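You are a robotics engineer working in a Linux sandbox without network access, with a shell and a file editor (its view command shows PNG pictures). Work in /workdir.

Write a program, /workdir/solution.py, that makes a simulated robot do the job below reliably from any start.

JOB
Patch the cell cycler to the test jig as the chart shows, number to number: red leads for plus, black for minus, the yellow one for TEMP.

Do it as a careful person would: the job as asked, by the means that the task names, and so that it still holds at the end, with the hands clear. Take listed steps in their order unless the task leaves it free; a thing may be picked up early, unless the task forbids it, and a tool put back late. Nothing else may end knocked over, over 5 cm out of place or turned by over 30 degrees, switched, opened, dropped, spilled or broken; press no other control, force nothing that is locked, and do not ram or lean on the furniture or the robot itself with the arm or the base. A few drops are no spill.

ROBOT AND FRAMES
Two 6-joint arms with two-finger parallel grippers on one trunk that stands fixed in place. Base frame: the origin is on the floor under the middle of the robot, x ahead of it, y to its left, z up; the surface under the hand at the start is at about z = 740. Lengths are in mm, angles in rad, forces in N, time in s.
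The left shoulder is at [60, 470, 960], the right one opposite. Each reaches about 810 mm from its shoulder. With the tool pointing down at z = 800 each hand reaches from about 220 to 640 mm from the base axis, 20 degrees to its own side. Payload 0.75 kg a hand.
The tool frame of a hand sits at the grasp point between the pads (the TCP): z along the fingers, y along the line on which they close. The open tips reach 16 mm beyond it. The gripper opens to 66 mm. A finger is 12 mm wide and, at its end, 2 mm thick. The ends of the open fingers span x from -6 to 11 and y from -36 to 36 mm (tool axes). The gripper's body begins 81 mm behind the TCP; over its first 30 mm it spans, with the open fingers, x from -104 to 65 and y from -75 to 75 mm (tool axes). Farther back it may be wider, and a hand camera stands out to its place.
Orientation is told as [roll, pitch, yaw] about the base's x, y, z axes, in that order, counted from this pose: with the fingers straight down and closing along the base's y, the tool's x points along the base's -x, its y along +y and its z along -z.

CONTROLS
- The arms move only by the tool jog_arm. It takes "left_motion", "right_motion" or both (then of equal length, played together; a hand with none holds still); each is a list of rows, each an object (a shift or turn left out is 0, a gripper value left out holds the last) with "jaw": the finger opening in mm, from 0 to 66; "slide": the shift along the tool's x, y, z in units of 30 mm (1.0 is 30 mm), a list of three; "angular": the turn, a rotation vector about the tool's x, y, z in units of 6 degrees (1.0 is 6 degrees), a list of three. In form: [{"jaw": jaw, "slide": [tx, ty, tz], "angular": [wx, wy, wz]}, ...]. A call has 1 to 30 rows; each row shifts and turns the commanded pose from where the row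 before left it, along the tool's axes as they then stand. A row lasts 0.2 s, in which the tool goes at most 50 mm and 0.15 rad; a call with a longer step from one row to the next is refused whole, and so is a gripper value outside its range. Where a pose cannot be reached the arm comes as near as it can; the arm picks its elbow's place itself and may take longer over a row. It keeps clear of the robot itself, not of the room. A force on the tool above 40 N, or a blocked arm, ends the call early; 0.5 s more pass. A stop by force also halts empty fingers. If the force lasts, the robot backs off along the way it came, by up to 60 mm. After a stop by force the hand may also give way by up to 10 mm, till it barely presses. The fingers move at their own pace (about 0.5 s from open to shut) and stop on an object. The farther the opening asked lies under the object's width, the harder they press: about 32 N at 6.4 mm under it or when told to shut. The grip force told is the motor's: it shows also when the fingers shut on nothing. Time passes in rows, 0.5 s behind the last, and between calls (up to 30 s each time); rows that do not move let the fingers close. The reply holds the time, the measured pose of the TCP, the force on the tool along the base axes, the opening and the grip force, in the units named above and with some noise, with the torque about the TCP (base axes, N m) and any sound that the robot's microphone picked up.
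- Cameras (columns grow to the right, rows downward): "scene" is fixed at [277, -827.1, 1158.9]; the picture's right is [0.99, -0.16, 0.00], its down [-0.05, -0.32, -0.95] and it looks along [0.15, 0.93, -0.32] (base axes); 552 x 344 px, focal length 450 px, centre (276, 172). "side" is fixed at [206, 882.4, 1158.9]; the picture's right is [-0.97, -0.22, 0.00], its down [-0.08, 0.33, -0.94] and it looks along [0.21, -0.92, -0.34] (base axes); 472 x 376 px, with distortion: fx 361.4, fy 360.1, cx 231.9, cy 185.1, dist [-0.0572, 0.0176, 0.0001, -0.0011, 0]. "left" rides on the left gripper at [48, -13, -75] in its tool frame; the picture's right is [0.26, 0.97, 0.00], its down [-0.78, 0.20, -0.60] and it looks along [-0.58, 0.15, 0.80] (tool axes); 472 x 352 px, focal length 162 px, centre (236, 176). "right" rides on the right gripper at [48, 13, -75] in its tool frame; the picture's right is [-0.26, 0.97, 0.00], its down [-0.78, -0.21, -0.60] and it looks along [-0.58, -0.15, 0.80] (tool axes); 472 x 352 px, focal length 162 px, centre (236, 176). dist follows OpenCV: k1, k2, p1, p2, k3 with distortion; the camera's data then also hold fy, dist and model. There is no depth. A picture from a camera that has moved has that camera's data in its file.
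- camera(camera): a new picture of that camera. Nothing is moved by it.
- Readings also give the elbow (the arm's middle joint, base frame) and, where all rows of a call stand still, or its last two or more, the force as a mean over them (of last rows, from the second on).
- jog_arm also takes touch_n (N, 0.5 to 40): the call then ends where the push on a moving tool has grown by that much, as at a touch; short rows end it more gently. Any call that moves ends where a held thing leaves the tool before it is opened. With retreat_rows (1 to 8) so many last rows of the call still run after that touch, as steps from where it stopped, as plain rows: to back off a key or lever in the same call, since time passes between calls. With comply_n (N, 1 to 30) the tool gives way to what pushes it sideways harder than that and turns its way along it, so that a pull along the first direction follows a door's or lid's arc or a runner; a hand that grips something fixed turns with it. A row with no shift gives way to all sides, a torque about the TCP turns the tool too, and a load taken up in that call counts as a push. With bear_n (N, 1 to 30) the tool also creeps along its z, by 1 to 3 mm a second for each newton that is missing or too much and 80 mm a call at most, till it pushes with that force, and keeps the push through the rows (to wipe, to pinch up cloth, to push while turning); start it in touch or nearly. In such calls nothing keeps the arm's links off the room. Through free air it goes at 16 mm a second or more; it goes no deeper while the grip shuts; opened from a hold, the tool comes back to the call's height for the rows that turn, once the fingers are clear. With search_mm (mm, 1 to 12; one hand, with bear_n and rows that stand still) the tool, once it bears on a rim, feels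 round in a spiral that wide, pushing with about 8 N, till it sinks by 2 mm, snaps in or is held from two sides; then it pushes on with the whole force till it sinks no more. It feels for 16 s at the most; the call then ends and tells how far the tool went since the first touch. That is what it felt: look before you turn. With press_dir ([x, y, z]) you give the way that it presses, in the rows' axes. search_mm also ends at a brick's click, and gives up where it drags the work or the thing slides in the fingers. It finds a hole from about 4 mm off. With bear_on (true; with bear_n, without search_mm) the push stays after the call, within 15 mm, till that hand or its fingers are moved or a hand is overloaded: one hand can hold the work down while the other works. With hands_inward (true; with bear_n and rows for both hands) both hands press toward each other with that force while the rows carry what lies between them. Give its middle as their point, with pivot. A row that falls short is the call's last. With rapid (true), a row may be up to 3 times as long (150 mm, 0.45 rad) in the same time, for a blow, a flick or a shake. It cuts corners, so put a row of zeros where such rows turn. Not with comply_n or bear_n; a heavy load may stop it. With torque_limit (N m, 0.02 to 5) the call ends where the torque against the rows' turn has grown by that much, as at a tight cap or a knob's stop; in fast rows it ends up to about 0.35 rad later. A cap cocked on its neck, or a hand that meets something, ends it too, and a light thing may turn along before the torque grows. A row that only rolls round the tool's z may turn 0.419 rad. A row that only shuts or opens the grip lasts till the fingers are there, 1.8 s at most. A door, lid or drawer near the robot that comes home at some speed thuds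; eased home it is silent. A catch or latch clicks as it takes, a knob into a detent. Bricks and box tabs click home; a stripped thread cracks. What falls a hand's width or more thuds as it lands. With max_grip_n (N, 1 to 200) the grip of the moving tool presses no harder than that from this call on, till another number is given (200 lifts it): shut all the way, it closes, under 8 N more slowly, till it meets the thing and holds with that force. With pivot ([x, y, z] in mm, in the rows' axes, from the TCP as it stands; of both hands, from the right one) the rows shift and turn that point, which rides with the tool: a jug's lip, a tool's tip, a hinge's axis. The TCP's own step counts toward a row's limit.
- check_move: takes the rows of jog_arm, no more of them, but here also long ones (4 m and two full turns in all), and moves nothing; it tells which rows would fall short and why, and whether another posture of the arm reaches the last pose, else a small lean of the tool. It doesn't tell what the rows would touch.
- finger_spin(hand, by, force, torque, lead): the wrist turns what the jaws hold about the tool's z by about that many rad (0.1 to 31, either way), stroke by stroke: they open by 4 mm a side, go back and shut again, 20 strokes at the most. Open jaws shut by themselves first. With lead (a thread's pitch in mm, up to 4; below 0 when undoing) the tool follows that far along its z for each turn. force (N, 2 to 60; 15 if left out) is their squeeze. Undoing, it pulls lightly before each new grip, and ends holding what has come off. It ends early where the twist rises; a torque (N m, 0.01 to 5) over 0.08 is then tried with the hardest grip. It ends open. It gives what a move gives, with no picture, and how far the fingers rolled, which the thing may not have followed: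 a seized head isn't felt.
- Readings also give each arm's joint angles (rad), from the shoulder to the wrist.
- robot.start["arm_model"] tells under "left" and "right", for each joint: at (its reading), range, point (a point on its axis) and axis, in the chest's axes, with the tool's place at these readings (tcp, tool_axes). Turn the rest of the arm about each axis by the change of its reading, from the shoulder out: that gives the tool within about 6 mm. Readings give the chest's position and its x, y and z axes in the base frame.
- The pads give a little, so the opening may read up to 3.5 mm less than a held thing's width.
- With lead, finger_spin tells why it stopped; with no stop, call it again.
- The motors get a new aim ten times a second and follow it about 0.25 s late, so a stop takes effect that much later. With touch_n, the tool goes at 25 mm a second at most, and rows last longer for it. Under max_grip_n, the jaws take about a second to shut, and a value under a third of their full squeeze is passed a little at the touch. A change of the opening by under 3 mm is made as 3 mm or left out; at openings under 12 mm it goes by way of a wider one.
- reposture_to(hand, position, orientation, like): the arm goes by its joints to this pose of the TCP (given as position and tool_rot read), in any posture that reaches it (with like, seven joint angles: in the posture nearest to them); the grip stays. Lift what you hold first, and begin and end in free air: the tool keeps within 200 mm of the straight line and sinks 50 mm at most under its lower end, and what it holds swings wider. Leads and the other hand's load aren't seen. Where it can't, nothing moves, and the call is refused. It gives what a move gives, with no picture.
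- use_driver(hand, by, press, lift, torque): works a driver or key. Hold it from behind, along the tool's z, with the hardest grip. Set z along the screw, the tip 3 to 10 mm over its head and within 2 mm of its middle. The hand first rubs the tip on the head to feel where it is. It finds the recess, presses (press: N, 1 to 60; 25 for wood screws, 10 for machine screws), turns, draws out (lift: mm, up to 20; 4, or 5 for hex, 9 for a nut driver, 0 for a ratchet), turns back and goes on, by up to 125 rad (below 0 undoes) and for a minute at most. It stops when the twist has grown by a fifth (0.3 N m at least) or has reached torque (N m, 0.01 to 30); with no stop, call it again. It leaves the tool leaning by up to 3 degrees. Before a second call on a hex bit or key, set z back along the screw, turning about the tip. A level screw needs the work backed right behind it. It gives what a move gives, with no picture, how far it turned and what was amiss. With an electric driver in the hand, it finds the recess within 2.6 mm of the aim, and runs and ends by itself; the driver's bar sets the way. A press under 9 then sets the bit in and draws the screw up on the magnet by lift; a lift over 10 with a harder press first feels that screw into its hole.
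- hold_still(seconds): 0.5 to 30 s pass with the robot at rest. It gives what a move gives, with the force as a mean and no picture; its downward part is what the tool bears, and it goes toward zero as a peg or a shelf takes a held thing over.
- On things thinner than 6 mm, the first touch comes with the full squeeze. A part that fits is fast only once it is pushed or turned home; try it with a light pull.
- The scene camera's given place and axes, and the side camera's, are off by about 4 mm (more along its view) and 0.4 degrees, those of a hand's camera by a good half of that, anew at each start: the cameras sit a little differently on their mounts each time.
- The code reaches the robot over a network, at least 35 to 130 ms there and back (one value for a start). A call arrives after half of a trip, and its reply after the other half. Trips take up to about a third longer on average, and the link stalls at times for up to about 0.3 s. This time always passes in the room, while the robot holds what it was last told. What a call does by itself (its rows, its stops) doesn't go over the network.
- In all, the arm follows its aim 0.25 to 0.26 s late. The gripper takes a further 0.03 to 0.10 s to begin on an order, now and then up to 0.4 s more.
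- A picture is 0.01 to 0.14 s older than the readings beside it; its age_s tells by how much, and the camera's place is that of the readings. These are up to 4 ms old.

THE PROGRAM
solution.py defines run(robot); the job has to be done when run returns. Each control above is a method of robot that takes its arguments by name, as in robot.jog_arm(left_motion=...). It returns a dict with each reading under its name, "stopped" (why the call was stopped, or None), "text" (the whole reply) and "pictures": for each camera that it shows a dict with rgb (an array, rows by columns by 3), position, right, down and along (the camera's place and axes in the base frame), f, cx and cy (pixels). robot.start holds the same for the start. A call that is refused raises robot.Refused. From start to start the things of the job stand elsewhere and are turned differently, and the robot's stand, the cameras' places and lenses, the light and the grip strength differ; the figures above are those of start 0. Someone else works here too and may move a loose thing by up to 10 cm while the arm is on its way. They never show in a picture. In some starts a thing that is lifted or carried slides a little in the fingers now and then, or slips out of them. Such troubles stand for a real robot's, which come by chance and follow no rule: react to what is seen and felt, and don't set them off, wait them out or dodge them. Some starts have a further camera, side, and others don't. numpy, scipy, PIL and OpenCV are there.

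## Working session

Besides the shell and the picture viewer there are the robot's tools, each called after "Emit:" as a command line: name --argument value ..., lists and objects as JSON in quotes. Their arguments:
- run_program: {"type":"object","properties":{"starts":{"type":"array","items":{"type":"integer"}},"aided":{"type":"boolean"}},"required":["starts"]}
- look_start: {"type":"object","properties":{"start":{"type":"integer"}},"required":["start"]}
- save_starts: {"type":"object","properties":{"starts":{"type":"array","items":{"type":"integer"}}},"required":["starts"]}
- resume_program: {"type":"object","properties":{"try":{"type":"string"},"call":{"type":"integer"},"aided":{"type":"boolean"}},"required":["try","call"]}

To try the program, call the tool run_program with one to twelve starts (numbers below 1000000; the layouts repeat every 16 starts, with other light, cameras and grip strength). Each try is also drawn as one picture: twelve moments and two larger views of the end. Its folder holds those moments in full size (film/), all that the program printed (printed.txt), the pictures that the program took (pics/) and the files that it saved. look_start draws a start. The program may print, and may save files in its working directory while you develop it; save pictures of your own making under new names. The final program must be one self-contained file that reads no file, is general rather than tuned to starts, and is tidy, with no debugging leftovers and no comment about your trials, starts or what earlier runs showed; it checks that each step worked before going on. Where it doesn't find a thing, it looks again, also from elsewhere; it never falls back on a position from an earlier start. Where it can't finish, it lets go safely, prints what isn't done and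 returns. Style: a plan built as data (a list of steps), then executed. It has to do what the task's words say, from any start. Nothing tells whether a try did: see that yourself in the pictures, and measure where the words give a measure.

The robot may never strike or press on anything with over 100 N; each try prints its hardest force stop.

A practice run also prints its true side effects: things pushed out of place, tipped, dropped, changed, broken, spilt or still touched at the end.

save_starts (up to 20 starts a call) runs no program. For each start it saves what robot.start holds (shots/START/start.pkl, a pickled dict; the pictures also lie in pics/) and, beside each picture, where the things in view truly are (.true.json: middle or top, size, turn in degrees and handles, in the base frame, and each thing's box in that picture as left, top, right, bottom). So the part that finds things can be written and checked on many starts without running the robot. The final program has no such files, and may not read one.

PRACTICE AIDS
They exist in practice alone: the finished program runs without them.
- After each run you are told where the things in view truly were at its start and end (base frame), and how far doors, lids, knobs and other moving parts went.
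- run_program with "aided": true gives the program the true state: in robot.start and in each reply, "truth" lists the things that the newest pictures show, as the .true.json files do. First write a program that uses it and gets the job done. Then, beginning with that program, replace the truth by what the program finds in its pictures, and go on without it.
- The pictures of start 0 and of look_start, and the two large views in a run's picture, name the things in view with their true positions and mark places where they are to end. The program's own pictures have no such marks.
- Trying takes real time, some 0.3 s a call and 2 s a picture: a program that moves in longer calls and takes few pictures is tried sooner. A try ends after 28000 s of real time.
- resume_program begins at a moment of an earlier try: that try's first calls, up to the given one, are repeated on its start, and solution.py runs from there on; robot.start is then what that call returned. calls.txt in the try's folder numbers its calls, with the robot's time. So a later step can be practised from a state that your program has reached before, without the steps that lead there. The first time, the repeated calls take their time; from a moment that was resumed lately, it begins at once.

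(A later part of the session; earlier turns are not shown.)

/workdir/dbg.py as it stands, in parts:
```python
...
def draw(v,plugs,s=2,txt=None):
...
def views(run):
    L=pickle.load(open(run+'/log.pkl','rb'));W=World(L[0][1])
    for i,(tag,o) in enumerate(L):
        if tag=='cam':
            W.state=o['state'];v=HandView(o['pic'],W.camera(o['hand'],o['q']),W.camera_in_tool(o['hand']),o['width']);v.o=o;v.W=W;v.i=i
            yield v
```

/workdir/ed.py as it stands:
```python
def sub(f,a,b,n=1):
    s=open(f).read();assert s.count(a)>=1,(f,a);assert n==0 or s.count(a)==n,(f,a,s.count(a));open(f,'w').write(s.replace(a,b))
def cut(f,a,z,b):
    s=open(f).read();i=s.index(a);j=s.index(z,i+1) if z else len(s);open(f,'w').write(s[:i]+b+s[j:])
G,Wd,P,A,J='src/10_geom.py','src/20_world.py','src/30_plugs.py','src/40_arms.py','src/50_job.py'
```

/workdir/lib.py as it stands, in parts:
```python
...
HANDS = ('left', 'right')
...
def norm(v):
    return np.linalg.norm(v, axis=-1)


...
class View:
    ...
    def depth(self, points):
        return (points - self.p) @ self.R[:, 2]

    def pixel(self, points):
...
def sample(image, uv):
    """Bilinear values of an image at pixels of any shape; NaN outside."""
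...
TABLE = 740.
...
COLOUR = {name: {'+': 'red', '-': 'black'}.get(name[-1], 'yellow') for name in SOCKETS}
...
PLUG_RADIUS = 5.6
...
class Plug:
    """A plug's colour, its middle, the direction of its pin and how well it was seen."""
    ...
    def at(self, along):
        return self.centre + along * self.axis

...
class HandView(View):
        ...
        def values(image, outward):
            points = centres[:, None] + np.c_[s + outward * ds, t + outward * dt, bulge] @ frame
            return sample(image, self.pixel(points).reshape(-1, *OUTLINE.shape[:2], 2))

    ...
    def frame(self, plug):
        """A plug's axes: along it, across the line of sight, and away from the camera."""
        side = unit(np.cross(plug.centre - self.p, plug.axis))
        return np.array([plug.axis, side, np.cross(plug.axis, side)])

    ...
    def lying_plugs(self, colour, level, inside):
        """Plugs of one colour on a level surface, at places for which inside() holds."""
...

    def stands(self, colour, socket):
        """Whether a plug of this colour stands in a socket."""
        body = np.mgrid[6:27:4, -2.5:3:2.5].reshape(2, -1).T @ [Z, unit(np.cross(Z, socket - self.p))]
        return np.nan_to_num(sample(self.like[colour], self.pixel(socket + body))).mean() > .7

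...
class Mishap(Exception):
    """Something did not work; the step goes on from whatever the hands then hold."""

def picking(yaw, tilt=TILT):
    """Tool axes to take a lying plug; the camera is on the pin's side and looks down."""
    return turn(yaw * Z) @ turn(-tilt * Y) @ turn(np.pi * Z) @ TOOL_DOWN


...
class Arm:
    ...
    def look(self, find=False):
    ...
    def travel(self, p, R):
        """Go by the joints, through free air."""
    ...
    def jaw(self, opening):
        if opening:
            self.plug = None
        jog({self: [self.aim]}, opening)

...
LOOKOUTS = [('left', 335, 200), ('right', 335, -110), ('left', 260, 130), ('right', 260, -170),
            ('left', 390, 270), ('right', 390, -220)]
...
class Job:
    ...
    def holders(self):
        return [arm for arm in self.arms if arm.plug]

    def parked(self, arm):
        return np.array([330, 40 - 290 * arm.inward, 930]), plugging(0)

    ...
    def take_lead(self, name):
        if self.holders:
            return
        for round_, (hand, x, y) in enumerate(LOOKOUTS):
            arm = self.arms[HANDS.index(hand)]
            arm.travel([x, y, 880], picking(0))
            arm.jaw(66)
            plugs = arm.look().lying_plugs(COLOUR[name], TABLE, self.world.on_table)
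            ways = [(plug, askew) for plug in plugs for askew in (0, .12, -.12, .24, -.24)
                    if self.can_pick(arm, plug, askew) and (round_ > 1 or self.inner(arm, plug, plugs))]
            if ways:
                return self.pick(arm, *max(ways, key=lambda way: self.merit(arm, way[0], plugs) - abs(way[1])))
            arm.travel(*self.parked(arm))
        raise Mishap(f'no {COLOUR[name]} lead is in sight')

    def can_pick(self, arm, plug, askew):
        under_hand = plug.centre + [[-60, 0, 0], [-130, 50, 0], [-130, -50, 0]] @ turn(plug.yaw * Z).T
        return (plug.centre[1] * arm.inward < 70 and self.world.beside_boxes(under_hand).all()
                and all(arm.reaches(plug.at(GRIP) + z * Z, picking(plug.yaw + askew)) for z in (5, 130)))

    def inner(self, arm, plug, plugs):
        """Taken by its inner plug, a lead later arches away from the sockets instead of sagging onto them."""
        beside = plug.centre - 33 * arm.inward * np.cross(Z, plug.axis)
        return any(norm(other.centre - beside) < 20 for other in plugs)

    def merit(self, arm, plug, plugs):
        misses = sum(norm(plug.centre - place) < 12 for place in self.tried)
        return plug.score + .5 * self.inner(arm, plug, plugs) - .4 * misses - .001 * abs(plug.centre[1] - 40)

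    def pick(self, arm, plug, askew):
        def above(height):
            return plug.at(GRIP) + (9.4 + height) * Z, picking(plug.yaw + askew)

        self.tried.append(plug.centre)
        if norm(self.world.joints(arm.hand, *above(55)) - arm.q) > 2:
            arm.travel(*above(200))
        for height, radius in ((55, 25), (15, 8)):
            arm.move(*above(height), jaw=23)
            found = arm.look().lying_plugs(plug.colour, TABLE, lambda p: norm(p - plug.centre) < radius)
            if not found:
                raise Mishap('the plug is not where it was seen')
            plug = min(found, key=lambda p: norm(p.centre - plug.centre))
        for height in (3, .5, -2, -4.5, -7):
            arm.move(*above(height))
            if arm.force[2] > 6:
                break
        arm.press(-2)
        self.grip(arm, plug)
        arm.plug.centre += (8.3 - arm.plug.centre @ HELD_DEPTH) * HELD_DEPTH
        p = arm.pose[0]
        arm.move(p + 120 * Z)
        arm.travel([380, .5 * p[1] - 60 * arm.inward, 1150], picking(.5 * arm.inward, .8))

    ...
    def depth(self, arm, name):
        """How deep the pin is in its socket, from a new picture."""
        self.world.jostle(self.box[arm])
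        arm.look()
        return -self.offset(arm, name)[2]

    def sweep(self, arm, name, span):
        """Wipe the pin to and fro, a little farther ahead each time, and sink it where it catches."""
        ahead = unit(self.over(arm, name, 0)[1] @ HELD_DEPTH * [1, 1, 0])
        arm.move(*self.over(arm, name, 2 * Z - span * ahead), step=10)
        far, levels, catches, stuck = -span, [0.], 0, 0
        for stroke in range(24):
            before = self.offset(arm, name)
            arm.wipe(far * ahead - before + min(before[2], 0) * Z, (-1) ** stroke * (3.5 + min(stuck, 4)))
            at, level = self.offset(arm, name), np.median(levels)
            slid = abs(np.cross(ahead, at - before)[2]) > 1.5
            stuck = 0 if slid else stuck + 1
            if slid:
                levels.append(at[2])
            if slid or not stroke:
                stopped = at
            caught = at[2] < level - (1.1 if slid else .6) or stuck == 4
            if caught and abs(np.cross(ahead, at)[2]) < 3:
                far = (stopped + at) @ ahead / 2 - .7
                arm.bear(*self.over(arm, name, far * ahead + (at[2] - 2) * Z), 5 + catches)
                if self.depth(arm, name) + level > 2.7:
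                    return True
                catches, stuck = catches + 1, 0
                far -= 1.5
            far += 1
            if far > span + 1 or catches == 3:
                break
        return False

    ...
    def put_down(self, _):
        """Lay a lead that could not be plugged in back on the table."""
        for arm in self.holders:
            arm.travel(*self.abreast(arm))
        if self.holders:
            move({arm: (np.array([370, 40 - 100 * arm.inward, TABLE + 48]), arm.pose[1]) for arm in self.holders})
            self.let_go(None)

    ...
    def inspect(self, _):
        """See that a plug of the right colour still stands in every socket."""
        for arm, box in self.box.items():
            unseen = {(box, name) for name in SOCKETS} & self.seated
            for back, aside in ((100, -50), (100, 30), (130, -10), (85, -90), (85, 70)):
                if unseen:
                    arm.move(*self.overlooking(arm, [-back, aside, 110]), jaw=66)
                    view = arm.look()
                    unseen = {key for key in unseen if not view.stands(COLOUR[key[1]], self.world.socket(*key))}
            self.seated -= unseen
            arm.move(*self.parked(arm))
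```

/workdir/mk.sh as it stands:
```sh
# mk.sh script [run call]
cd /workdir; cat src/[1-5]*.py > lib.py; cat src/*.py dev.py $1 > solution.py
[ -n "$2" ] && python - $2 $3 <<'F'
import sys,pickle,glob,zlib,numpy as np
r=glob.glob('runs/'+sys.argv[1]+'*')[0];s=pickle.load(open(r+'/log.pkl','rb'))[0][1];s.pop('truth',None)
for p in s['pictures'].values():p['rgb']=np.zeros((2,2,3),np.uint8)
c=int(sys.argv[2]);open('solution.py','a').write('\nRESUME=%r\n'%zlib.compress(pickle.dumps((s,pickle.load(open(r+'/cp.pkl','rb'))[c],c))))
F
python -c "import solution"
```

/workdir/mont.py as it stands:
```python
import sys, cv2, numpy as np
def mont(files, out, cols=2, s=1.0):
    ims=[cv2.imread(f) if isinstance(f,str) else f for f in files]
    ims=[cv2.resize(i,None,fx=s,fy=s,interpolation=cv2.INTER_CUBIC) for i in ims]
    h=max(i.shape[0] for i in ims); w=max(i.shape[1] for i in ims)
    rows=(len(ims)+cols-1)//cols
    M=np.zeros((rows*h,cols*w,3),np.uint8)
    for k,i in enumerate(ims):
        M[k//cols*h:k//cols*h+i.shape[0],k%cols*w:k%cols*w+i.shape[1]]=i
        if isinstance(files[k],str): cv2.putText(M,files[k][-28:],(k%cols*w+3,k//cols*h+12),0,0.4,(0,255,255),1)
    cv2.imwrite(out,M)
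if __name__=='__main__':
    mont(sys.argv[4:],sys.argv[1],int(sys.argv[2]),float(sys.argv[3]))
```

View /workdir/v/m.png

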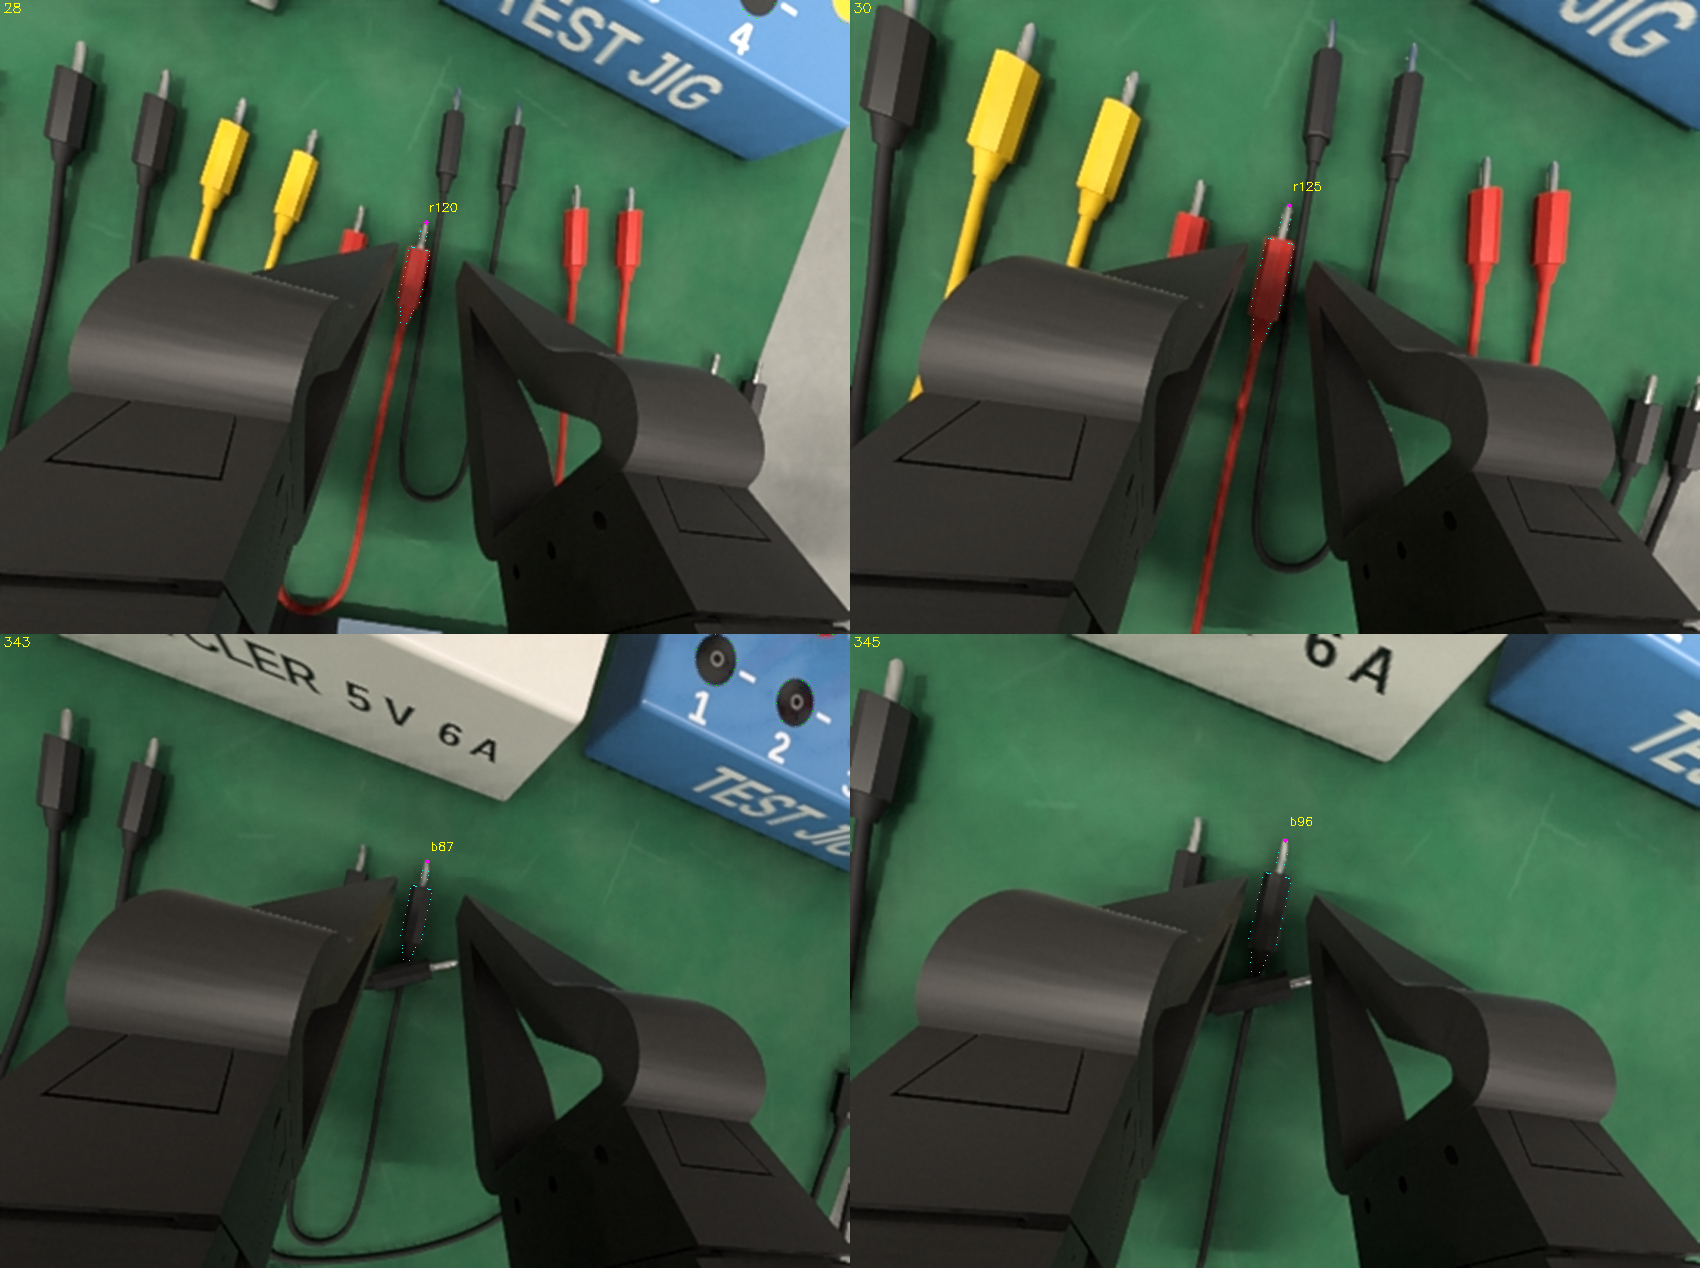

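```bash
cd /workdir && cat > t21.py <<'EOF'
from dbg import *
def crowd(v,plug):
    offsets=np.mgrid[-22:1:2.,-14:14.1:.5].transpose(1,2,0)@[plug.axis,np.cross(Z,plug.axis)]-4*Z
    like=np.max([sample(l,v.pixel(plug.centre+offsets)) for l in v.like.values()],0)
    clear=abs(offsets@v.frame(plug)[1])>PLUG_RADIUS+2*v.depth(plug.centre)/v.focal[0]
    return ((like>.5)&clear).any(1).mean()
R=[];ims=[]
for run in sorted(glob.glob('runs/03[12]*')+glob.glob('runs/030*')):
    k=0
    for v in views(run):
        if v.o['where']=='take_lead':k=0
        if v.o['where']!='pick' or not v.o['found']:continue
        p=Plug(**v.o['found'][0]);c=crowd(v,p);R.append((k,c))
        if c>.05:print(run,v.i,k,p.colour,round(c,2));ims.append(draw(v,[p],3)[300:650,560:860])
        k+=1
R=np.array(R);print(len(R),(R[:,1]>.05).sum())
mont(ims[:18],'v/m.png',6,1)
EOF
python t21.py
```

```text
runs/030_start3 44 0 red 0.33
runs/030_start3 46 1 red 0.58
runs/030_start3 107 0 red 0.58
runs/030_start3 109 1 red 0.92
runs/030_start5 44 0 red 0.83
runs/030_start5 46 1 red 0.83
runs/030_start5 105 0 red 0.83
runs/030_start5 107 1 red 0.83
runs/031_start10 28 0 red 1.0
runs/031_start10 30 1 red 1.0
runs/031_start10 88 0 red 1.0
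runs/031_start10 90 1 red 1.0
runs/031_start10 153 0 red 0.92
runs/031_start10 155 1 red 1.0
runs/031_start10 216 0 red 0.92
runs/031_start10 218 1 red 1.0
runs/031_start10 280 0 yellow 0.67
runs/031_start10 282 1 yellow 0.17
runs/031_start10 353 0 black 1.0
runs/031_start10 355 1 black 0.92
runs/031_start10 408 0 black 0.5
runs/031_start10 410 1 black 0.75
runs/031_start10 471 0 black 0.83
runs/031_start10 473 1 black 0.67
runs/031_start10 569 1 black 0.5
runs/031_start11 28 0 red 1.0
runs/031_start11 30 1 red 0.83
runs/031_start11 91 0 red 0.92
runs/031_start11 93 1 red 0.92
runs/031_start11 147 0 red 1.0
runs/031_start11 149 1 red 1.0
runs/031_start11 214 0 red 0.83
runs/031_start11 216 1 red 0.83
runs/031_start11 284 0 yellow 0.67
runs/031_start11 286 1 yellow 0.42
runs/031_start11 337 0 black 0.58
runs/031_start11 339 1 black 0.67
runs/031_start11 446 0 black 0.58
runs/031_start11 448 1 black 0.5
runs/031_start11 501 0 black 0.17
runs/031_start11 503 1 black 0.58
runs/031_start11 654 0 black 0.17
runs/031_start11 656 1 black 0.58
runs/031_start12 28 0 red 0.25
runs/031_start12 30 1 red 0.58
runs/031_start12 89 1 red 0.25
runs/031_start12 149 0 red 0.75
runs/031_start12 151 1 red 0.92
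runs/031_start12 239 0 red 1.0
runs/031_start12 241 1 red 0.92
runs/031_start12 303 0 yellow 0.25
runs/031_start12 362 0 black 0.17
runs/031_start12 364 1 black 0.58
runs/031_start12 426 0 black 0.25
runs/031_start12 428 1 black 0.25
runs/031_start12 492 1 black 0.08
runs/031_start12 564 1 black 0.17
runs/031_start13 28 0 red 0.83
runs/031_start13 30 1 red 0.92
runs/031_start13 85 0 red 0.92
runs/031_start13 87 1 red 0.83
runs/031_start13 145 0 red 0.92
runs/031_start13 147 1 red 0.92
runs/031_start13 206 0 red 0.83
runs/031_start13 208 1 red 0.67
runs/031_start13 266 0 yellow 0.25
runs/031_start13 268 1 yellow 0.25
runs/031_start13 325 0 black 0.58
runs/031_start13 327 1 black 0.42
runs/031_start13 390 0 black 0.25
runs/031_start13 392 1 black 0.58
runs/031_start13 535 0 black 0.67
runs/031_start13 537 1 black 0.67
runs/031_start14 28 0 red 0.92
runs/031_start14 30 1 red 1.0
runs/031_start14 89 0 red 1.0
runs/031_start14 91 1 red 1.0
runs/031_start14 148 0 red 1.0
runs/031_start14 150 1 red 1.0
runs/031_start14 214 0 red 1.0
runs/031_start14 216 1 red 1.0
runs/031_start14 278 0 yellow 0.75
runs/031_start14 280 1 yellow 0.92
runs/031_start14 339 0 black 0.42
runs/031_start14 341 1 black 0.42
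runs/031_start14 477 0 black 0.17
runs/031_start14 479 1 black 0.67
runs/031_start14 539 0 black 0.42
runs/031_start14 541 1 black 0.33
runs/031_start14 608 0 black 0.17
runs/031_start14 610 1 black 0.83
runs/031_start15 28 0 red 0.33
runs/031_start15 30 1 red 0.33
runs/031_start15 83 0 red 0.58
runs/031_start15 85 1 red 0.42
runs/031_start15 140 0 red 0.42
runs/031_start15 142 1 red 0.58
runs/031_start15 202 0 red 0.67
runs/031_start15 204 1 red 0.67
runs/031_start15 261 0 yellow 0.25
runs/031_start15 343 1 black 0.08
runs/031_start15 406 0 black 0.33
runs/031_start15 408 1 black 0.42
runs/031_start15 466 0 black 0.08
runs/031_start15 468 1 black 0.25
runs/031_start15 530 0 black 0.17
runs/031_start15 532 1 black 0.25
runs/031_start3 28 0 red 0.42
runs/031_start3 30 1 red 0.5
runs/031_start3 84 0 red 0.58
runs/031_start3 86 1 red 0.83
runs/031_start3 147 0 red 0.83
runs/031_start3 149 1 red 0.83
runs/031_start3 211 0 red 0.75
runs/031_start3 213 1 red 0.67
runs/031_start3 285 0 yellow 0.58
runs/031_start3 287 1 yellow 0.25
runs/031_start3 348 0 black 0.17
runs/031_start3 350 1 black 0.33
runs/031_start3 425 0 black 0.08
runs/031_start3 427 1 black 0.25
runs/031_start3 483 0 black 0.17
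runs/031_start3 485 1 black 0.25
runs/031_start3 547 0 black 0.08
runs/031_start3 549 1 black 0.08
runs/031_start5 28 0 red 0.83
runs/031_start5 30 1 red 0.75
runs/031_start5 85 0 red 0.58
runs/031_start5 87 1 red 0.75
runs/031_start5 140 0 red 0.92
runs/031_start5 142 1 red 1.0
runs/031_start5 206 0 red 0.83
runs/031_start5 208 1 red 0.75
runs/031_start5 283 0 yellow 0.33
runs/031_start5 285 1 yellow 0.17
runs/031_start5 343 0 black 0.67
runs/031_start5 345 1 black 0.75
runs/031_start5 408 0 black 0.08
runs/031_start5 410 1 black 0.08
runs/031_start5 480 0 black 0.17
runs/031_start5 482 1 black 0.25
runs/031_start5 559 1 black 0.08
runs/031_start8 28 0 red 1.0
runs/031_start8 30 1 red 1.0
runs/031_start8 91 0 red 0.25
runs/031_start8 93 1 red 0.67
runs/031_start8 154 0 red 1.0
runs/031_start8 156 1 red 1.0
runs/031_start8 226 0 red 0.83
runs/031_start8 228 1 red 0.5
runs/031_start8 292 1 yellow 0.17
runs/031_start8 349 1 black 0.25
runs/031_start8 444 0 black 0.08
runs/031_start8 509 0 black 0.33
runs/031_start8 511 1 black 0.5
runs/031_start8 583 0 black 0.08
runs/031_start8 585 1 black 0.08
runs/031_start9 28 0 red 0.75
runs/031_start9 30 1 red 0.75
runs/031_start9 86 0 red 0.67
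runs/031_start9 88 1 red 0.92
runs/031_start9 150 0 red 0.42
runs/031_start9 152 1 red 0.83
runs/031_start9 215 0 red 1.0
runs/031_start9 217 1 red 0.92
runs/031_start9 277 0 yellow 0.25
runs/031_start9 279 1 yellow 0.17
runs/031_start9 410 0 black 0.17
runs/031_start9 412 1 black 0.08
runs/031_start9 479 1 black 0.17
runs/031_start9 553 0 black 0.75
runs/031_start9 555 1 black 0.58
runs/032_start12 28 0 red 0.33
runs/032_start12 30 1 red 0.33
runs/032_start12 92 0 red 0.42
runs/032_start12 94 1 red 0.33
runs/032_start12 149 0 red 0.08
runs/032_start12 151 1 red 0.58
runs/032_start12 217 0 red 1.0
runs/032_start12 219 1 red 0.92
runs/032_start12 337 0 black 0.25
runs/032_start12 339 1 black 0.33
runs/032_start12 406 0 black 0.25
runs/032_start12 408 1 black 0.33
runs/032_start12 482 0 black 0.17
runs/032_start12 484 1 black 0.17
runs/032_start12 551 0 black 0.25
runs/032_start12 553 1 black 0.42
runs/032_start14 28 0 red 0.92
runs/032_start14 30 1 red 1.0
runs/032_start14 84 0 red 0.83
runs/032_start14 86 1 red 0.92
runs/032_start14 154 0 red 1.0
runs/032_start14 156 1 red 1.0
runs/032_start14 219 0 red 1.0
runs/032_start14 221 1 red 1.0
runs/032_start14 276 0 yellow 0.75
runs/032_start14 278 1 yellow 0.67
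runs/032_start14 339 0 black 0.25
runs/032_start14 341 1 black 0.33
runs/032_start14 407 0 black 0.17
runs/032_start14 409 1 black 0.67
runs/032_start14 485 0 black 0.08
runs/032_start14 568 1 black 0.08
runs/032_start15 28 0 red 0.58
runs/032_start15 30 1 red 0.58
runs/032_start15 94 0 red 0.67
runs/032_start15 96 1 red 0.5
runs/032_start15 153 0 red 0.75
runs/032_start15 155 1 red 1.0
runs/032_start15 215 0 red 0.25
runs/032_start15 217 1 red 0.58
runs/032_start15 277 0 yellow 0.25
runs/032_start15 279 1 yellow 0.08
runs/032_start15 346 1 black 0.17
runs/032_start15 410 0 black 0.33
runs/032_start15 412 1 black 0.33
runs/032_start15 508 0 black 0.08
runs/032_start15 510 1 black 0.08
runs/032_start15 574 0 black 0.25
runs/032_start15 576 1 black 0.25
runs/032_start32 28 0 red 0.5
runs/032_start32 30 1 red 0.25
runs/032_start32 87 0 red 0.25
runs/032_start32 89 1 red 0.33
runs/032_start32 147 0 red 0.58
runs/032_start32 149 1 red 0.58
runs/032_start32 212 0 red 0.58
runs/032_start32 214 1 red 0.58
runs/032_start32 332 1 black 0.08
runs/032_start32 388 0 black 0.25
runs/032_start32 390 1 black 0.25
runs/032_start32 458 0 black 0.08
runs/032_start32 545 0 black 0.25
runs/032_start32 547 1 black 0.33
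runs/032_start33 28 0 red 0.75
runs/032_start33 30 1 red 0.75
runs/032_start33 86 0 red 0.83
runs/032_start33 88 1 red 0.83
runs/032_start33 156 0 red 0.67
runs/032_start33 158 1 red 0.83
runs/032_start33 226 0 red 0.67
runs/032_start33 228 1 red 0.75
runs/032_start33 286 0 yellow 0.08
runs/032_start33 288 1 yellow 0.17
runs/032_start33 349 0 black 0.08
runs/032_start33 351 1 black 0.08
runs/032_start33 481 0 black 0.25
runs/032_start33 566 0 black 0.5
runs/032_start33 568 1 black 0.42
runs/032_start8 28 0 red 1.0
runs/032_start8 30 1 red 1.0
runs/032_start8 87 0 red 0.17
runs/032_start8 89 1 red 0.75
runs/032_start8 148 0 red 0.83
runs/032_start8 150 1 red 0.92
runs/032_start8 217 0 red 0.92
runs/032_start8 219 1 red 0.92
runs/032_start8 345 1 black 0.17
runs/032_start8 425 1 black 0.08
runs/032_start8 496 0 black 0.08
runs/032_start8 498 1 black 0.17
runs/032_start8 589 1 black 0.25
296 263
```

View /workdir/v/m.png

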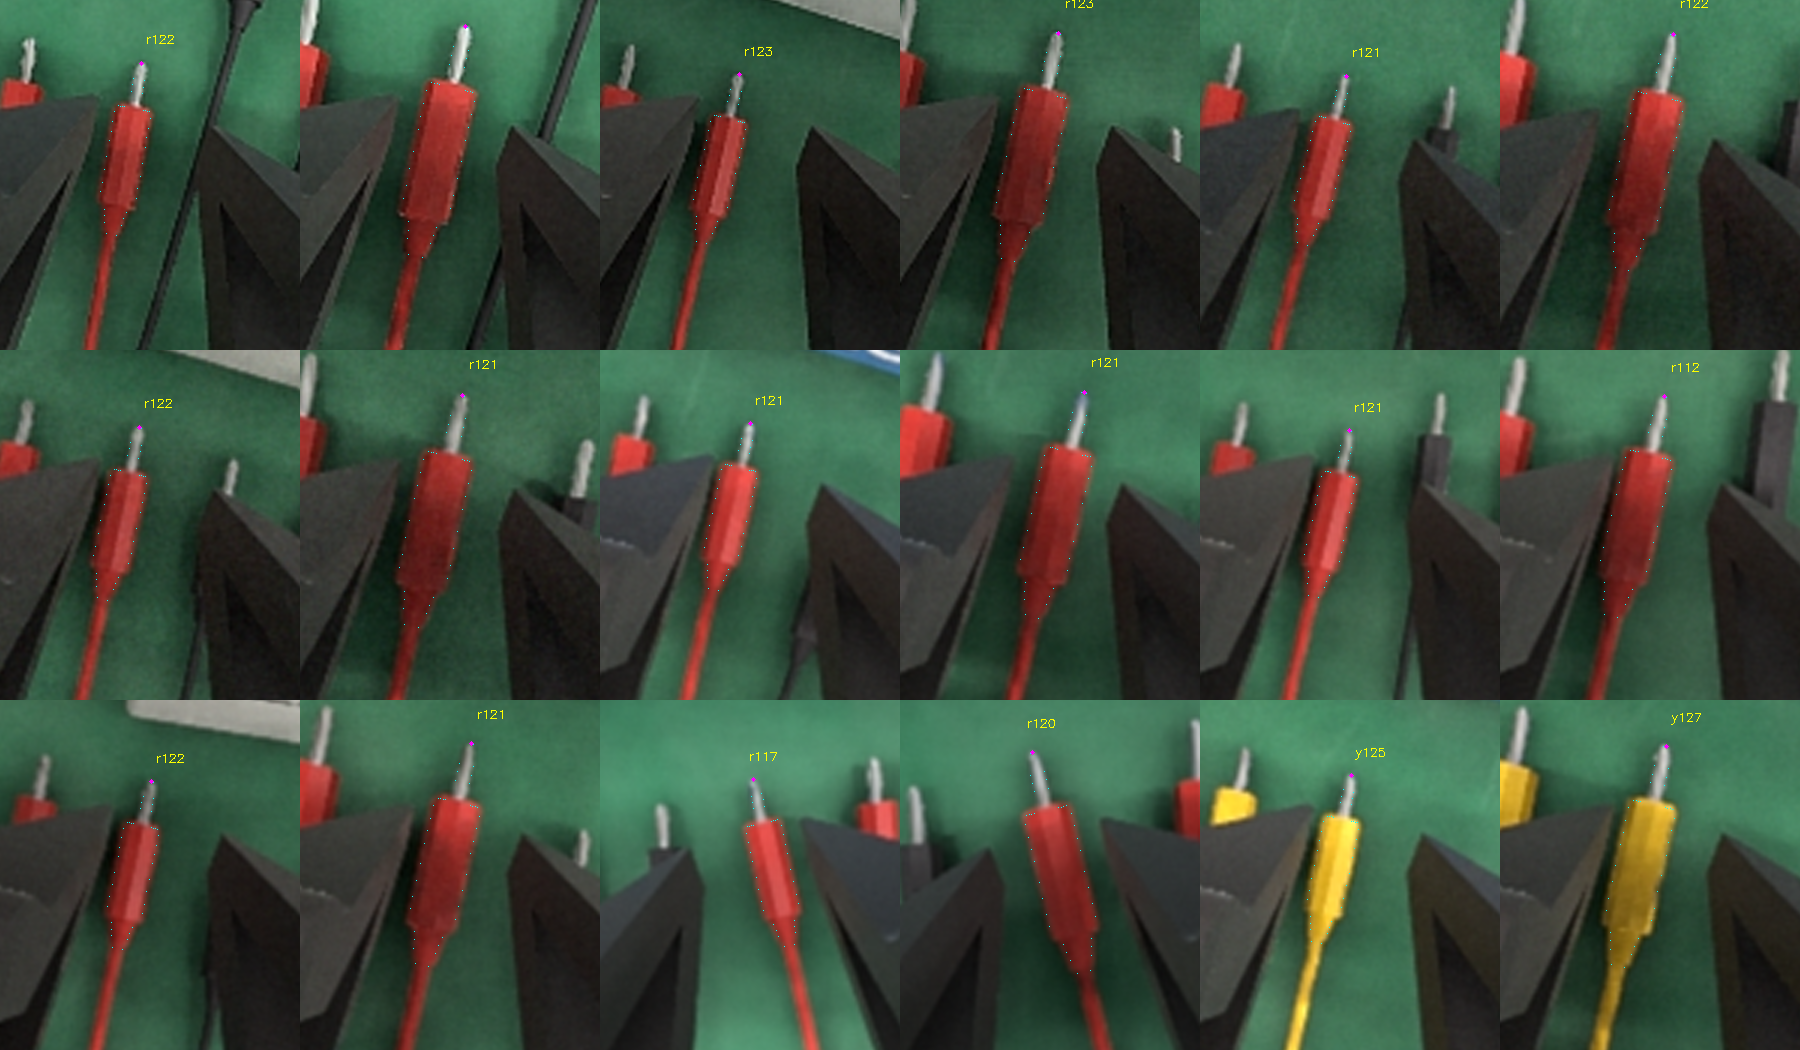

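```bash
cd /workdir && cat > t21.py <<'EOF'
from dbg import *
def crowd(v,plug):
    along,across=np.array([[15,18,21],[-24,-27,-30]]),np.c_[[-1,1]]*np.arange(6,14.1,.5)
    points=plug.at(along[:,:,None,None,None])+across[...,None]*np.cross(Z,plug.axis)-4*Z
    like=np.nan_to_num(sample(sum(v.like.values()),v.pixel(points)))
    return like.max(-1).mean(1).min(0).max()
R=[];ims=[];F=[]
for run in sorted(glob.glob('runs/03[12]*')):
    k=0
    for v in views(run):
        if v.o['where']=='take_lead':k=-1
        if v.o['where'] not in('pick','take_lead') or not v.o['found']:continue
        for f in v.o['found']:
            p=Plug(**f);c=crowd(v,p);R.append((k,c))
            if c>.4 and k<1 and p.score>.75:F.append((c,run[5:],v.i,k,p.centre.round(),v,p))
        k+=1
R=np.array(R)
for k in(-1,0,1):print(k,(R[:,0]==k).sum(),np.percentile(R[R[:,0]==k,1],[50,84,95,98,100]))
F.sort(key=lambda f:-f[0])
for f in F[:18]:
    print(*f[:5]);v,p=f[5:];u=(v.pixel(p.centre)*3).astype(int)+200
    ims.append(np.pad(draw(v,[p],3),((200,200),(200,200),(0,0)))[u[1]-150:u[1]+150,u[0]-130:u[0]+130])
mont(ims[:18],'v/m.png',6,1)
EOF
python t21.py
```

```text
-1 527 [0.32 0.6  0.78 0.89 1.03]
0 144 [0.15 0.3  0.4  0.48 1.  ]
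1 144 [0.07 0.16 0.25 0.3  1.  ]
1.030223 032_start8 26 -1 [391. -32. 746.]
1.0236307 031_start8 26 -1 [391. -32. 746.]
1.0031204 032_start8 28 0 [392. -31. 746.]
1.0013604 031_start8 28 0 [392. -31. 746.]
0.9788411 032_start12 474 -1 [422. -68. 746.]
0.9376808 031_start9 408 -1 [419. -66. 746.]
0.93023545 031_start9 475 -1 [419. -99. 746.]
0.9181421 031_start9 475 -1 [418. -66. 746.]
0.9067173 032_start12 335 -1 [422. -68. 746.]
0.9030941 031_start9 26 -1 [415. -40. 746.]
0.8918442 031_start12 488 -1 [422. -68. 746.]
0.8875986 032_start12 404 -1 [422. -69. 746.]
0.88623804 032_start12 474 -1 [ 422. -101.  746.]
0.88509494 031_start12 360 -1 [422. -68. 746.]
0.88265556 031_start9 341 -1 [419. -66. 746.]
0.8794246 031_start11 444 -1 [429. -63. 746.]
0.87076735 031_start12 424 -1 [422. -68. 746.]
0.86713934 031_start8 507 -1 [465. -61. 746.]
```

View /workdir/v/m.png

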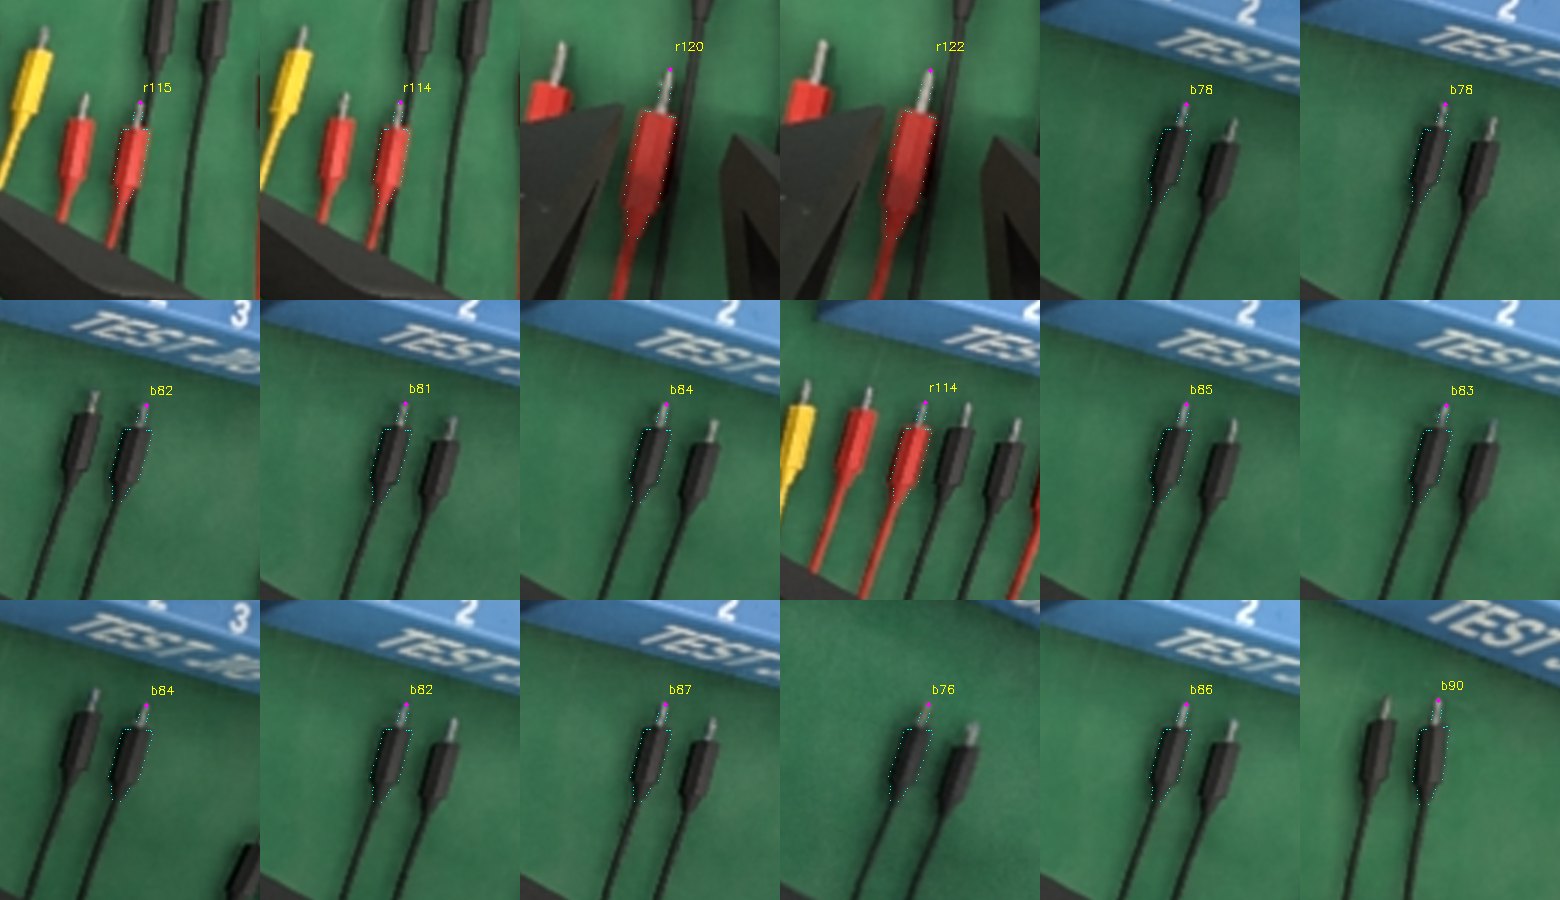

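```bash
cd /workdir && cat > e6.py <<'EOF'
from ed import *
sub(P,"""    def stands(self""","""    def crowded(self, plug):
        \"\"\"Whether another lead runs so close beside a lying plug that the fingers would take it along.\"\"\"
        along, across = np.array([[15, 18, 21], [-24, -27, -30]]), np.c_[[-1, 1]] * np.arange(6, 14.1, .5)
        points = plug.at(along[..., None, None, None]) + across[..., None] * np.cross(Z, plug.axis) - 4 * Z
        return np.nan_to_num(sample(sum(self.like.values()), self.pixel(points))).max(-1).mean(1).min(0).max() > .65

    def stands(self""")
cut(J,"        for round_, (hand","    def can_pick","""        for look, (hand, x, y) in enumerate(LOOKOUTS):
            arm = self.arms[HANDS.index(hand)]
            arm.travel([x, y, 880], picking(0))
            arm.jaw(66)
            plugs = arm.look().lying_plugs(COLOUR[name], TABLE, self.world.on_table)
            wanted = [plug for plug in plugs if look > 1 or self.inner(arm, plug, plugs) and not self.misses(plug)]
            ways = [(plug, askew) for plug in wanted for askew in (0, .12, -.12, .24, -.24)
                    if self.can_pick(arm, plug, askew)]
            if ways:
                return self.pick(arm, *max(ways, key=lambda way: self.merit(arm, way[0], plugs) - abs(way[1])))
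            arm.travel(*self.parked(arm))
        raise Mishap(f'no {COLOUR[name]} lead is in sight')

""")
cut(J,"    def merit","    def pick","""    def misses(self, plug):
        return sum(norm(plug.centre - place) < 12 for place in self.tried)

    def merit(self, arm, plug, plugs):
        return plug.score + .5 * self.inner(arm, plug, plugs) - .7 * self.misses(plug) - abs(plug.centre[1] - 40) / 1000

""")
sub(J,"""            found = arm.look().lying_plugs(plug.colour, TABLE, lambda p: norm(p - plug.centre) < radius)
""","""            view = arm.look()
            found = view.lying_plugs(plug.colour, TABLE, lambda p: norm(p - plug.centre) < radius)
""")
sub(J,"""        for height in (3, .5""","""        if view.crowded(plug) and self.misses(plug) < 2:
            raise Mishap('another lead lies against the plug')
        for height in (3, .5""")
sub(J,"""            far += 1
""","""            far += at[2] < .8 or stroke > 2
""")
EOF
python e6.py && cat > r2.py <<'EOF'
MAXFAIL=14
def _drop(j,k=0):
    a=j.holders[k];print('  HOOK drop',a.hand);p=a.plug;a.jaw(30);a.jaw(0);a.plug=p
def _drop_all(j):
    for a in j.holders:
        print('  HOOK drop',a.hand);p=a.plug;a.jaw(30);a.jaw(0)
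    raise Mishap('hook')
def _shift(j):
    print('  HOOK shift');j.world.state[3:6]+=[-25,40,.1]
HOOKS={('take_other_end','1+'):_drop,('carry','2+'):_shift,('plug_in','3+'):_drop,('carry','4+'):lambda j:_drop(j,1),
       ('plug_in','4-'):lambda j:_drop(j,1),('carry','3-'):lambda j:(j.put_down(None),(_ for _ in ()).throw(Mishap('hook'))),('take_other_end','1-'):_drop}
EOF
sh mk.sh r2.py
```

```text
(no output)
```

Emit:
run_program --starts '[8,7,3,2]'

```text
start 8: the program ran to its end; ended at 1405 s after 842 calls; force stops 0; side effects: none; picture: runs/033_start8/film.png
truly, at the start (base frame, mm): red lead middle [301.0, 338.0, 742.0]; red plug middle [415.0, 330.0, 746.0], turned 78.0 degrees; red plug middle [409.0, 298.0, 746.0], turned 78.0 degrees; black lead middle [312.0, 248.0, 742.0]; black plug middle [425.0, 264.0, 746.0], turned 90.0 degrees; black plug middle [425.0, 232.0, 746.0], turned 90.0 degrees; red lead middle [276.0, 200.0, 742.0]; red plug middle [391.0, 199.0, 746.0], turned 81.0 degrees; red plug middle [386.0, 167.0, 746.0], turned 81.0 degrees; black lead middle [296.0, 105.0, 742.0]; black plug middle [408.0, 130.0, 746.0], turned 94.0 degrees; black plug middle [411.0, 97.0, 746.0], turned 94.0 degrees; yellow lead middle [297.0, 54.0, 742.0]; yellow plug middle [411.0, 66.0, 746.0], turned 88.0 degrees; yellow plug middle [410.0, 34.0, 746.0], turned 88.0 degrees; red lead middle [272.0, -27.0, 742.0]
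truly, at the end (base frame, mm): red lead middle [609.0, 146.0, 839.0]; red plug middle [591.0, 2.0, 794.0], turned -40.0 degrees; red plug middle [552.0, 277.0, 819.0], turned -97.0 degrees; black lead middle [546.0, 140.0, 861.0]; black plug middle [549.0, 3.0, 794.0], turned -92.0 degrees; black plug middle [510.0, 277.0, 819.0], turned -167.0 degrees; red lead middle [606.0, 5.0, 852.0]; red plug middle [589.0, -136.0, 794.0], turned -39.0 degrees; red plug middle [552.0, 139.0, 819.0], turned -110.0 degrees; black lead middle [564.0, 5.0, 849.0]; black plug middle [547.0, -135.0, 794.0], turned -47.0 degrees; black plug middle [510.0, 139.0, 819.0], turned -95.0 degrees; yellow lead middle [581.0, -41.0, 850.0]; yellow plug middle [566.0, -181.0, 794.0], turned -40.0 degrees; yellow plug middle [530.0, 93.0, 819.0], turned -116.0 degrees; red lead middle [607.0, 52.0, 844.0]

start 7: the program ran to its end; ended at 1855 s after 984 calls; force stops 0; side effects: none; picture: runs/033_start7/film.png
truly, at the start (base frame, mm): red lead middle [291.0, 320.0, 742.0]; red plug middle [406.0, 328.0, 746.0], turned 85.0 degrees; red plug middle [403.0, 295.0, 746.0], turned 85.0 degrees; black lead middle [312.0, 248.0, 742.0]; black plug middle [425.0, 264.0, 746.0], turned 90.0 degrees; black plug middle [425.0, 232.0, 746.0], turned 90.0 degrees; red lead middle [307.0, 183.0, 742.0]; red plug middle [420.0, 200.0, 746.0], turned 90.0 degrees; red plug middle [420.0, 167.0, 746.0], turned 90.0 degrees; black lead middle [308.0, 114.0, 743.0]; black plug middle [418.0, 136.0, 746.0], turned 89.0 degrees; black plug middle [424.0, 102.0, 746.0], turned 93.0 degrees; yellow lead middle [261.0, 95.0, 743.0]; yellow plug middle [370.0, 59.0, 746.0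], turned 68.0 degrees; yellow plug middle [356.0, 31.0, 746.0], turned 64.0 degrees; red lead middle [350.0, -20.0, 742.0]
truly, at the end (base frame, mm): red lead middle [612.0, 147.0, 846.0]; red plug middle [596.0, 5.0, 794.0], turned -47.0 degrees; red plug middle [552.0, 277.0, 819.0], turned -81.0 degrees; black lead middle [309.0, 7.0, 745.0]; black plug middle [187.0, -93.0, 746.0], turned 10.0 degrees; black plug middle [381.0, 124.0, 746.0], turned -115.0 degrees; red lead middle [570.0, 4.0, 824.0]; red plug middle [552.0, 139.0, 819.0], turned -93.0 degrees; red plug middle [599.0, -133.0, 794.0], turned -56.0 degrees; black lead middle [540.0, 4.0, 824.0]; black plug middle [557.0, -133.0, 795.0], turned 78.0 degrees; black plug middle [510.0, 139.0, 819.0], turned 68.0 degrees; yellow lead middle [587.0, -41.0, 854.0]; yellow plug middle [578.0, -179.0, 794.0], turned -42.0 degrees; yellow plug middle [530.0, 93.0, 819.0], turned -98.0 degrees; red lead middle [611.0, 99.0, 847.0]

start 3: the program ran to its end; ended at 1461 s after 846 calls; force stops 0; side effects: none; picture: runs/033_start3/film.png
truly, at the start (base frame, mm): red lead middle [284.0, 322.0, 742.0]; red plug middle [398.0, 332.0, 746.0], turned 87.0 degrees; red plug middle [397.0, 299.0, 746.0], turned 87.0 degrees; black lead middle [282.0, 248.0, 742.0]; black plug middle [395.0, 269.0, 746.0], turned 92.0 degrees; black plug middle [396.0, 236.0, 746.0], turned 92.0 degrees; red lead middle [314.0, 188.0, 742.0]; red plug middle [428.0, 206.0, 746.0], turned 91.0 degrees; red plug middle [428.0, 174.0, 746.0], turned 91.0 degrees; black lead middle [308.0, 89.0, 744.0]; black plug middle [416.0, 135.0, 746.0], turned 106.0 degrees; black plug middle [418.0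, 103.0, 746.0], turned 100.0 degrees; yellow lead middle [270.0, 39.0, 743.0]; yellow plug middle [379.0, 63.0, 746.0], turned 97.0 degrees; yellow plug middle [387.0, 31.0, 746.0], turned 90.0 degrees; red lead middle [268.0, -27.0, 742.0]
truly, at the end (base frame, mm): red lead middle [609.0, 104.0, 842.0]; red plug middle [579.0, -30.0, 794.0], turned -49.0 degrees; red plug middle [552.0, 231.0, 819.0], turned -87.0 degrees; black lead middle [549.0, 100.0, 857.0]; black plug middle [537.0, -29.0, 794.0], turned -116.0 degrees; black plug middle [510.0, 231.0, 819.0], turned -159.0 degrees; red lead middle [609.0, 151.0, 840.0]; red plug middle [580.0, 16.0, 794.0], turned -44.0 degrees; red plug middle [552.0, 277.0, 819.0], turned -99.0 degrees; black lead middle [564.0, 11.0, 851.0]; black plug middle [535.0, -121.0, 794.0], turned -42.0 degrees; black plug middle [510.0, 139.0, 819.0], turned -98.0 degrees; yellow lead middle [583.0, -37.0, 855.0]; yellow plug middle [553.0, -167.0, 794.0], turned -51.0 degrees; yellow plug middle [530.0, 93.0, 819.0], turned -98.0 degrees; red lead middle [602.0, 8.0, 856.0]

start 2: the program ran to its end; ended at 1463 s after 772 calls; force stops 1, the hardest at 40 N; side effects: patch black a is still touched; patch black b is still touched; patch black lead is still touched; picture: runs/033_start2/film.png
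truly, at the start (base frame, mm): red lead middle [318.0, 293.0, 742.0]; red plug middle [427.0, 329.0, 746.0], turned 100.0 degrees; red plug middle [433.0, 296.0, 746.0], turned 100.0 degrees; black lead middle [321.0, 242.0, 742.0]; black plug middle [434.0, 260.0, 746.0], turned 91.0 degrees; black plug middle [435.0, 227.0, 746.0], turned 91.0 degrees; red lead middle [297.0, 183.0, 742.0]; red plug middle [411.0, 197.0, 746.0], turned 89.0 degrees; red plug middle [410.0, 164.0, 746.0], turned 89.0 degrees; black lead middle [307.0, 109.0, 742.0]; black plug middle [419.0, 131.0, 746.0], turned 93.0 degrees; black plug middle [421.0, 98.0, 746.0], turned 93.0 degrees; yellow lead middle [290.0, 37.0, 742.0]; yellow plug middle [401.0, 65.0, 746.0], turned 96.0 degrees; yellow plug middle [404.0, 32.0, 746.0], turned 96.0 degrees; red lead middle [312.0, -16.0, 742.0]
truly, at the end (base frame, mm): red lead middle [589.0, 92.0, 848.0]; red plug middle [549.0, -46.0, 794.0], turned -48.0 degrees; red plug middle [552.0, 231.0, 819.0], turned -85.0 degrees; black lead middle [321.0, 241.0, 742.0]; black plug middle [434.0, 260.0, 746.0], turned 96.0 degrees; black plug middle [435.0, 227.0, 746.0], turned 91.0 degrees; red lead middle [588.0, 139.0, 843.0]; red plug middle [546.0, 0.0, 794.0], turned -39.0 degrees; red plug middle [552.0, 277.0, 819.0], turned -83.0 degrees; black lead middle [552.0, -1.0, 854.0]; black plug middle [499.0, -148.0, 804.0], turned -48.0 degrees; black plug middle [510.0, 139.0, 825.0], turned -94.0 degrees; yellow lead middle [491.0, 59.0, 785.0]; yellow plug middle [439.0, 19.0, 746.0], turned -76.0 degrees; yellow plug middle [406.0, 77.0, 746.0], turned 9.0 degrees; red lead middle [581.0, -3.0, 864.0]
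```

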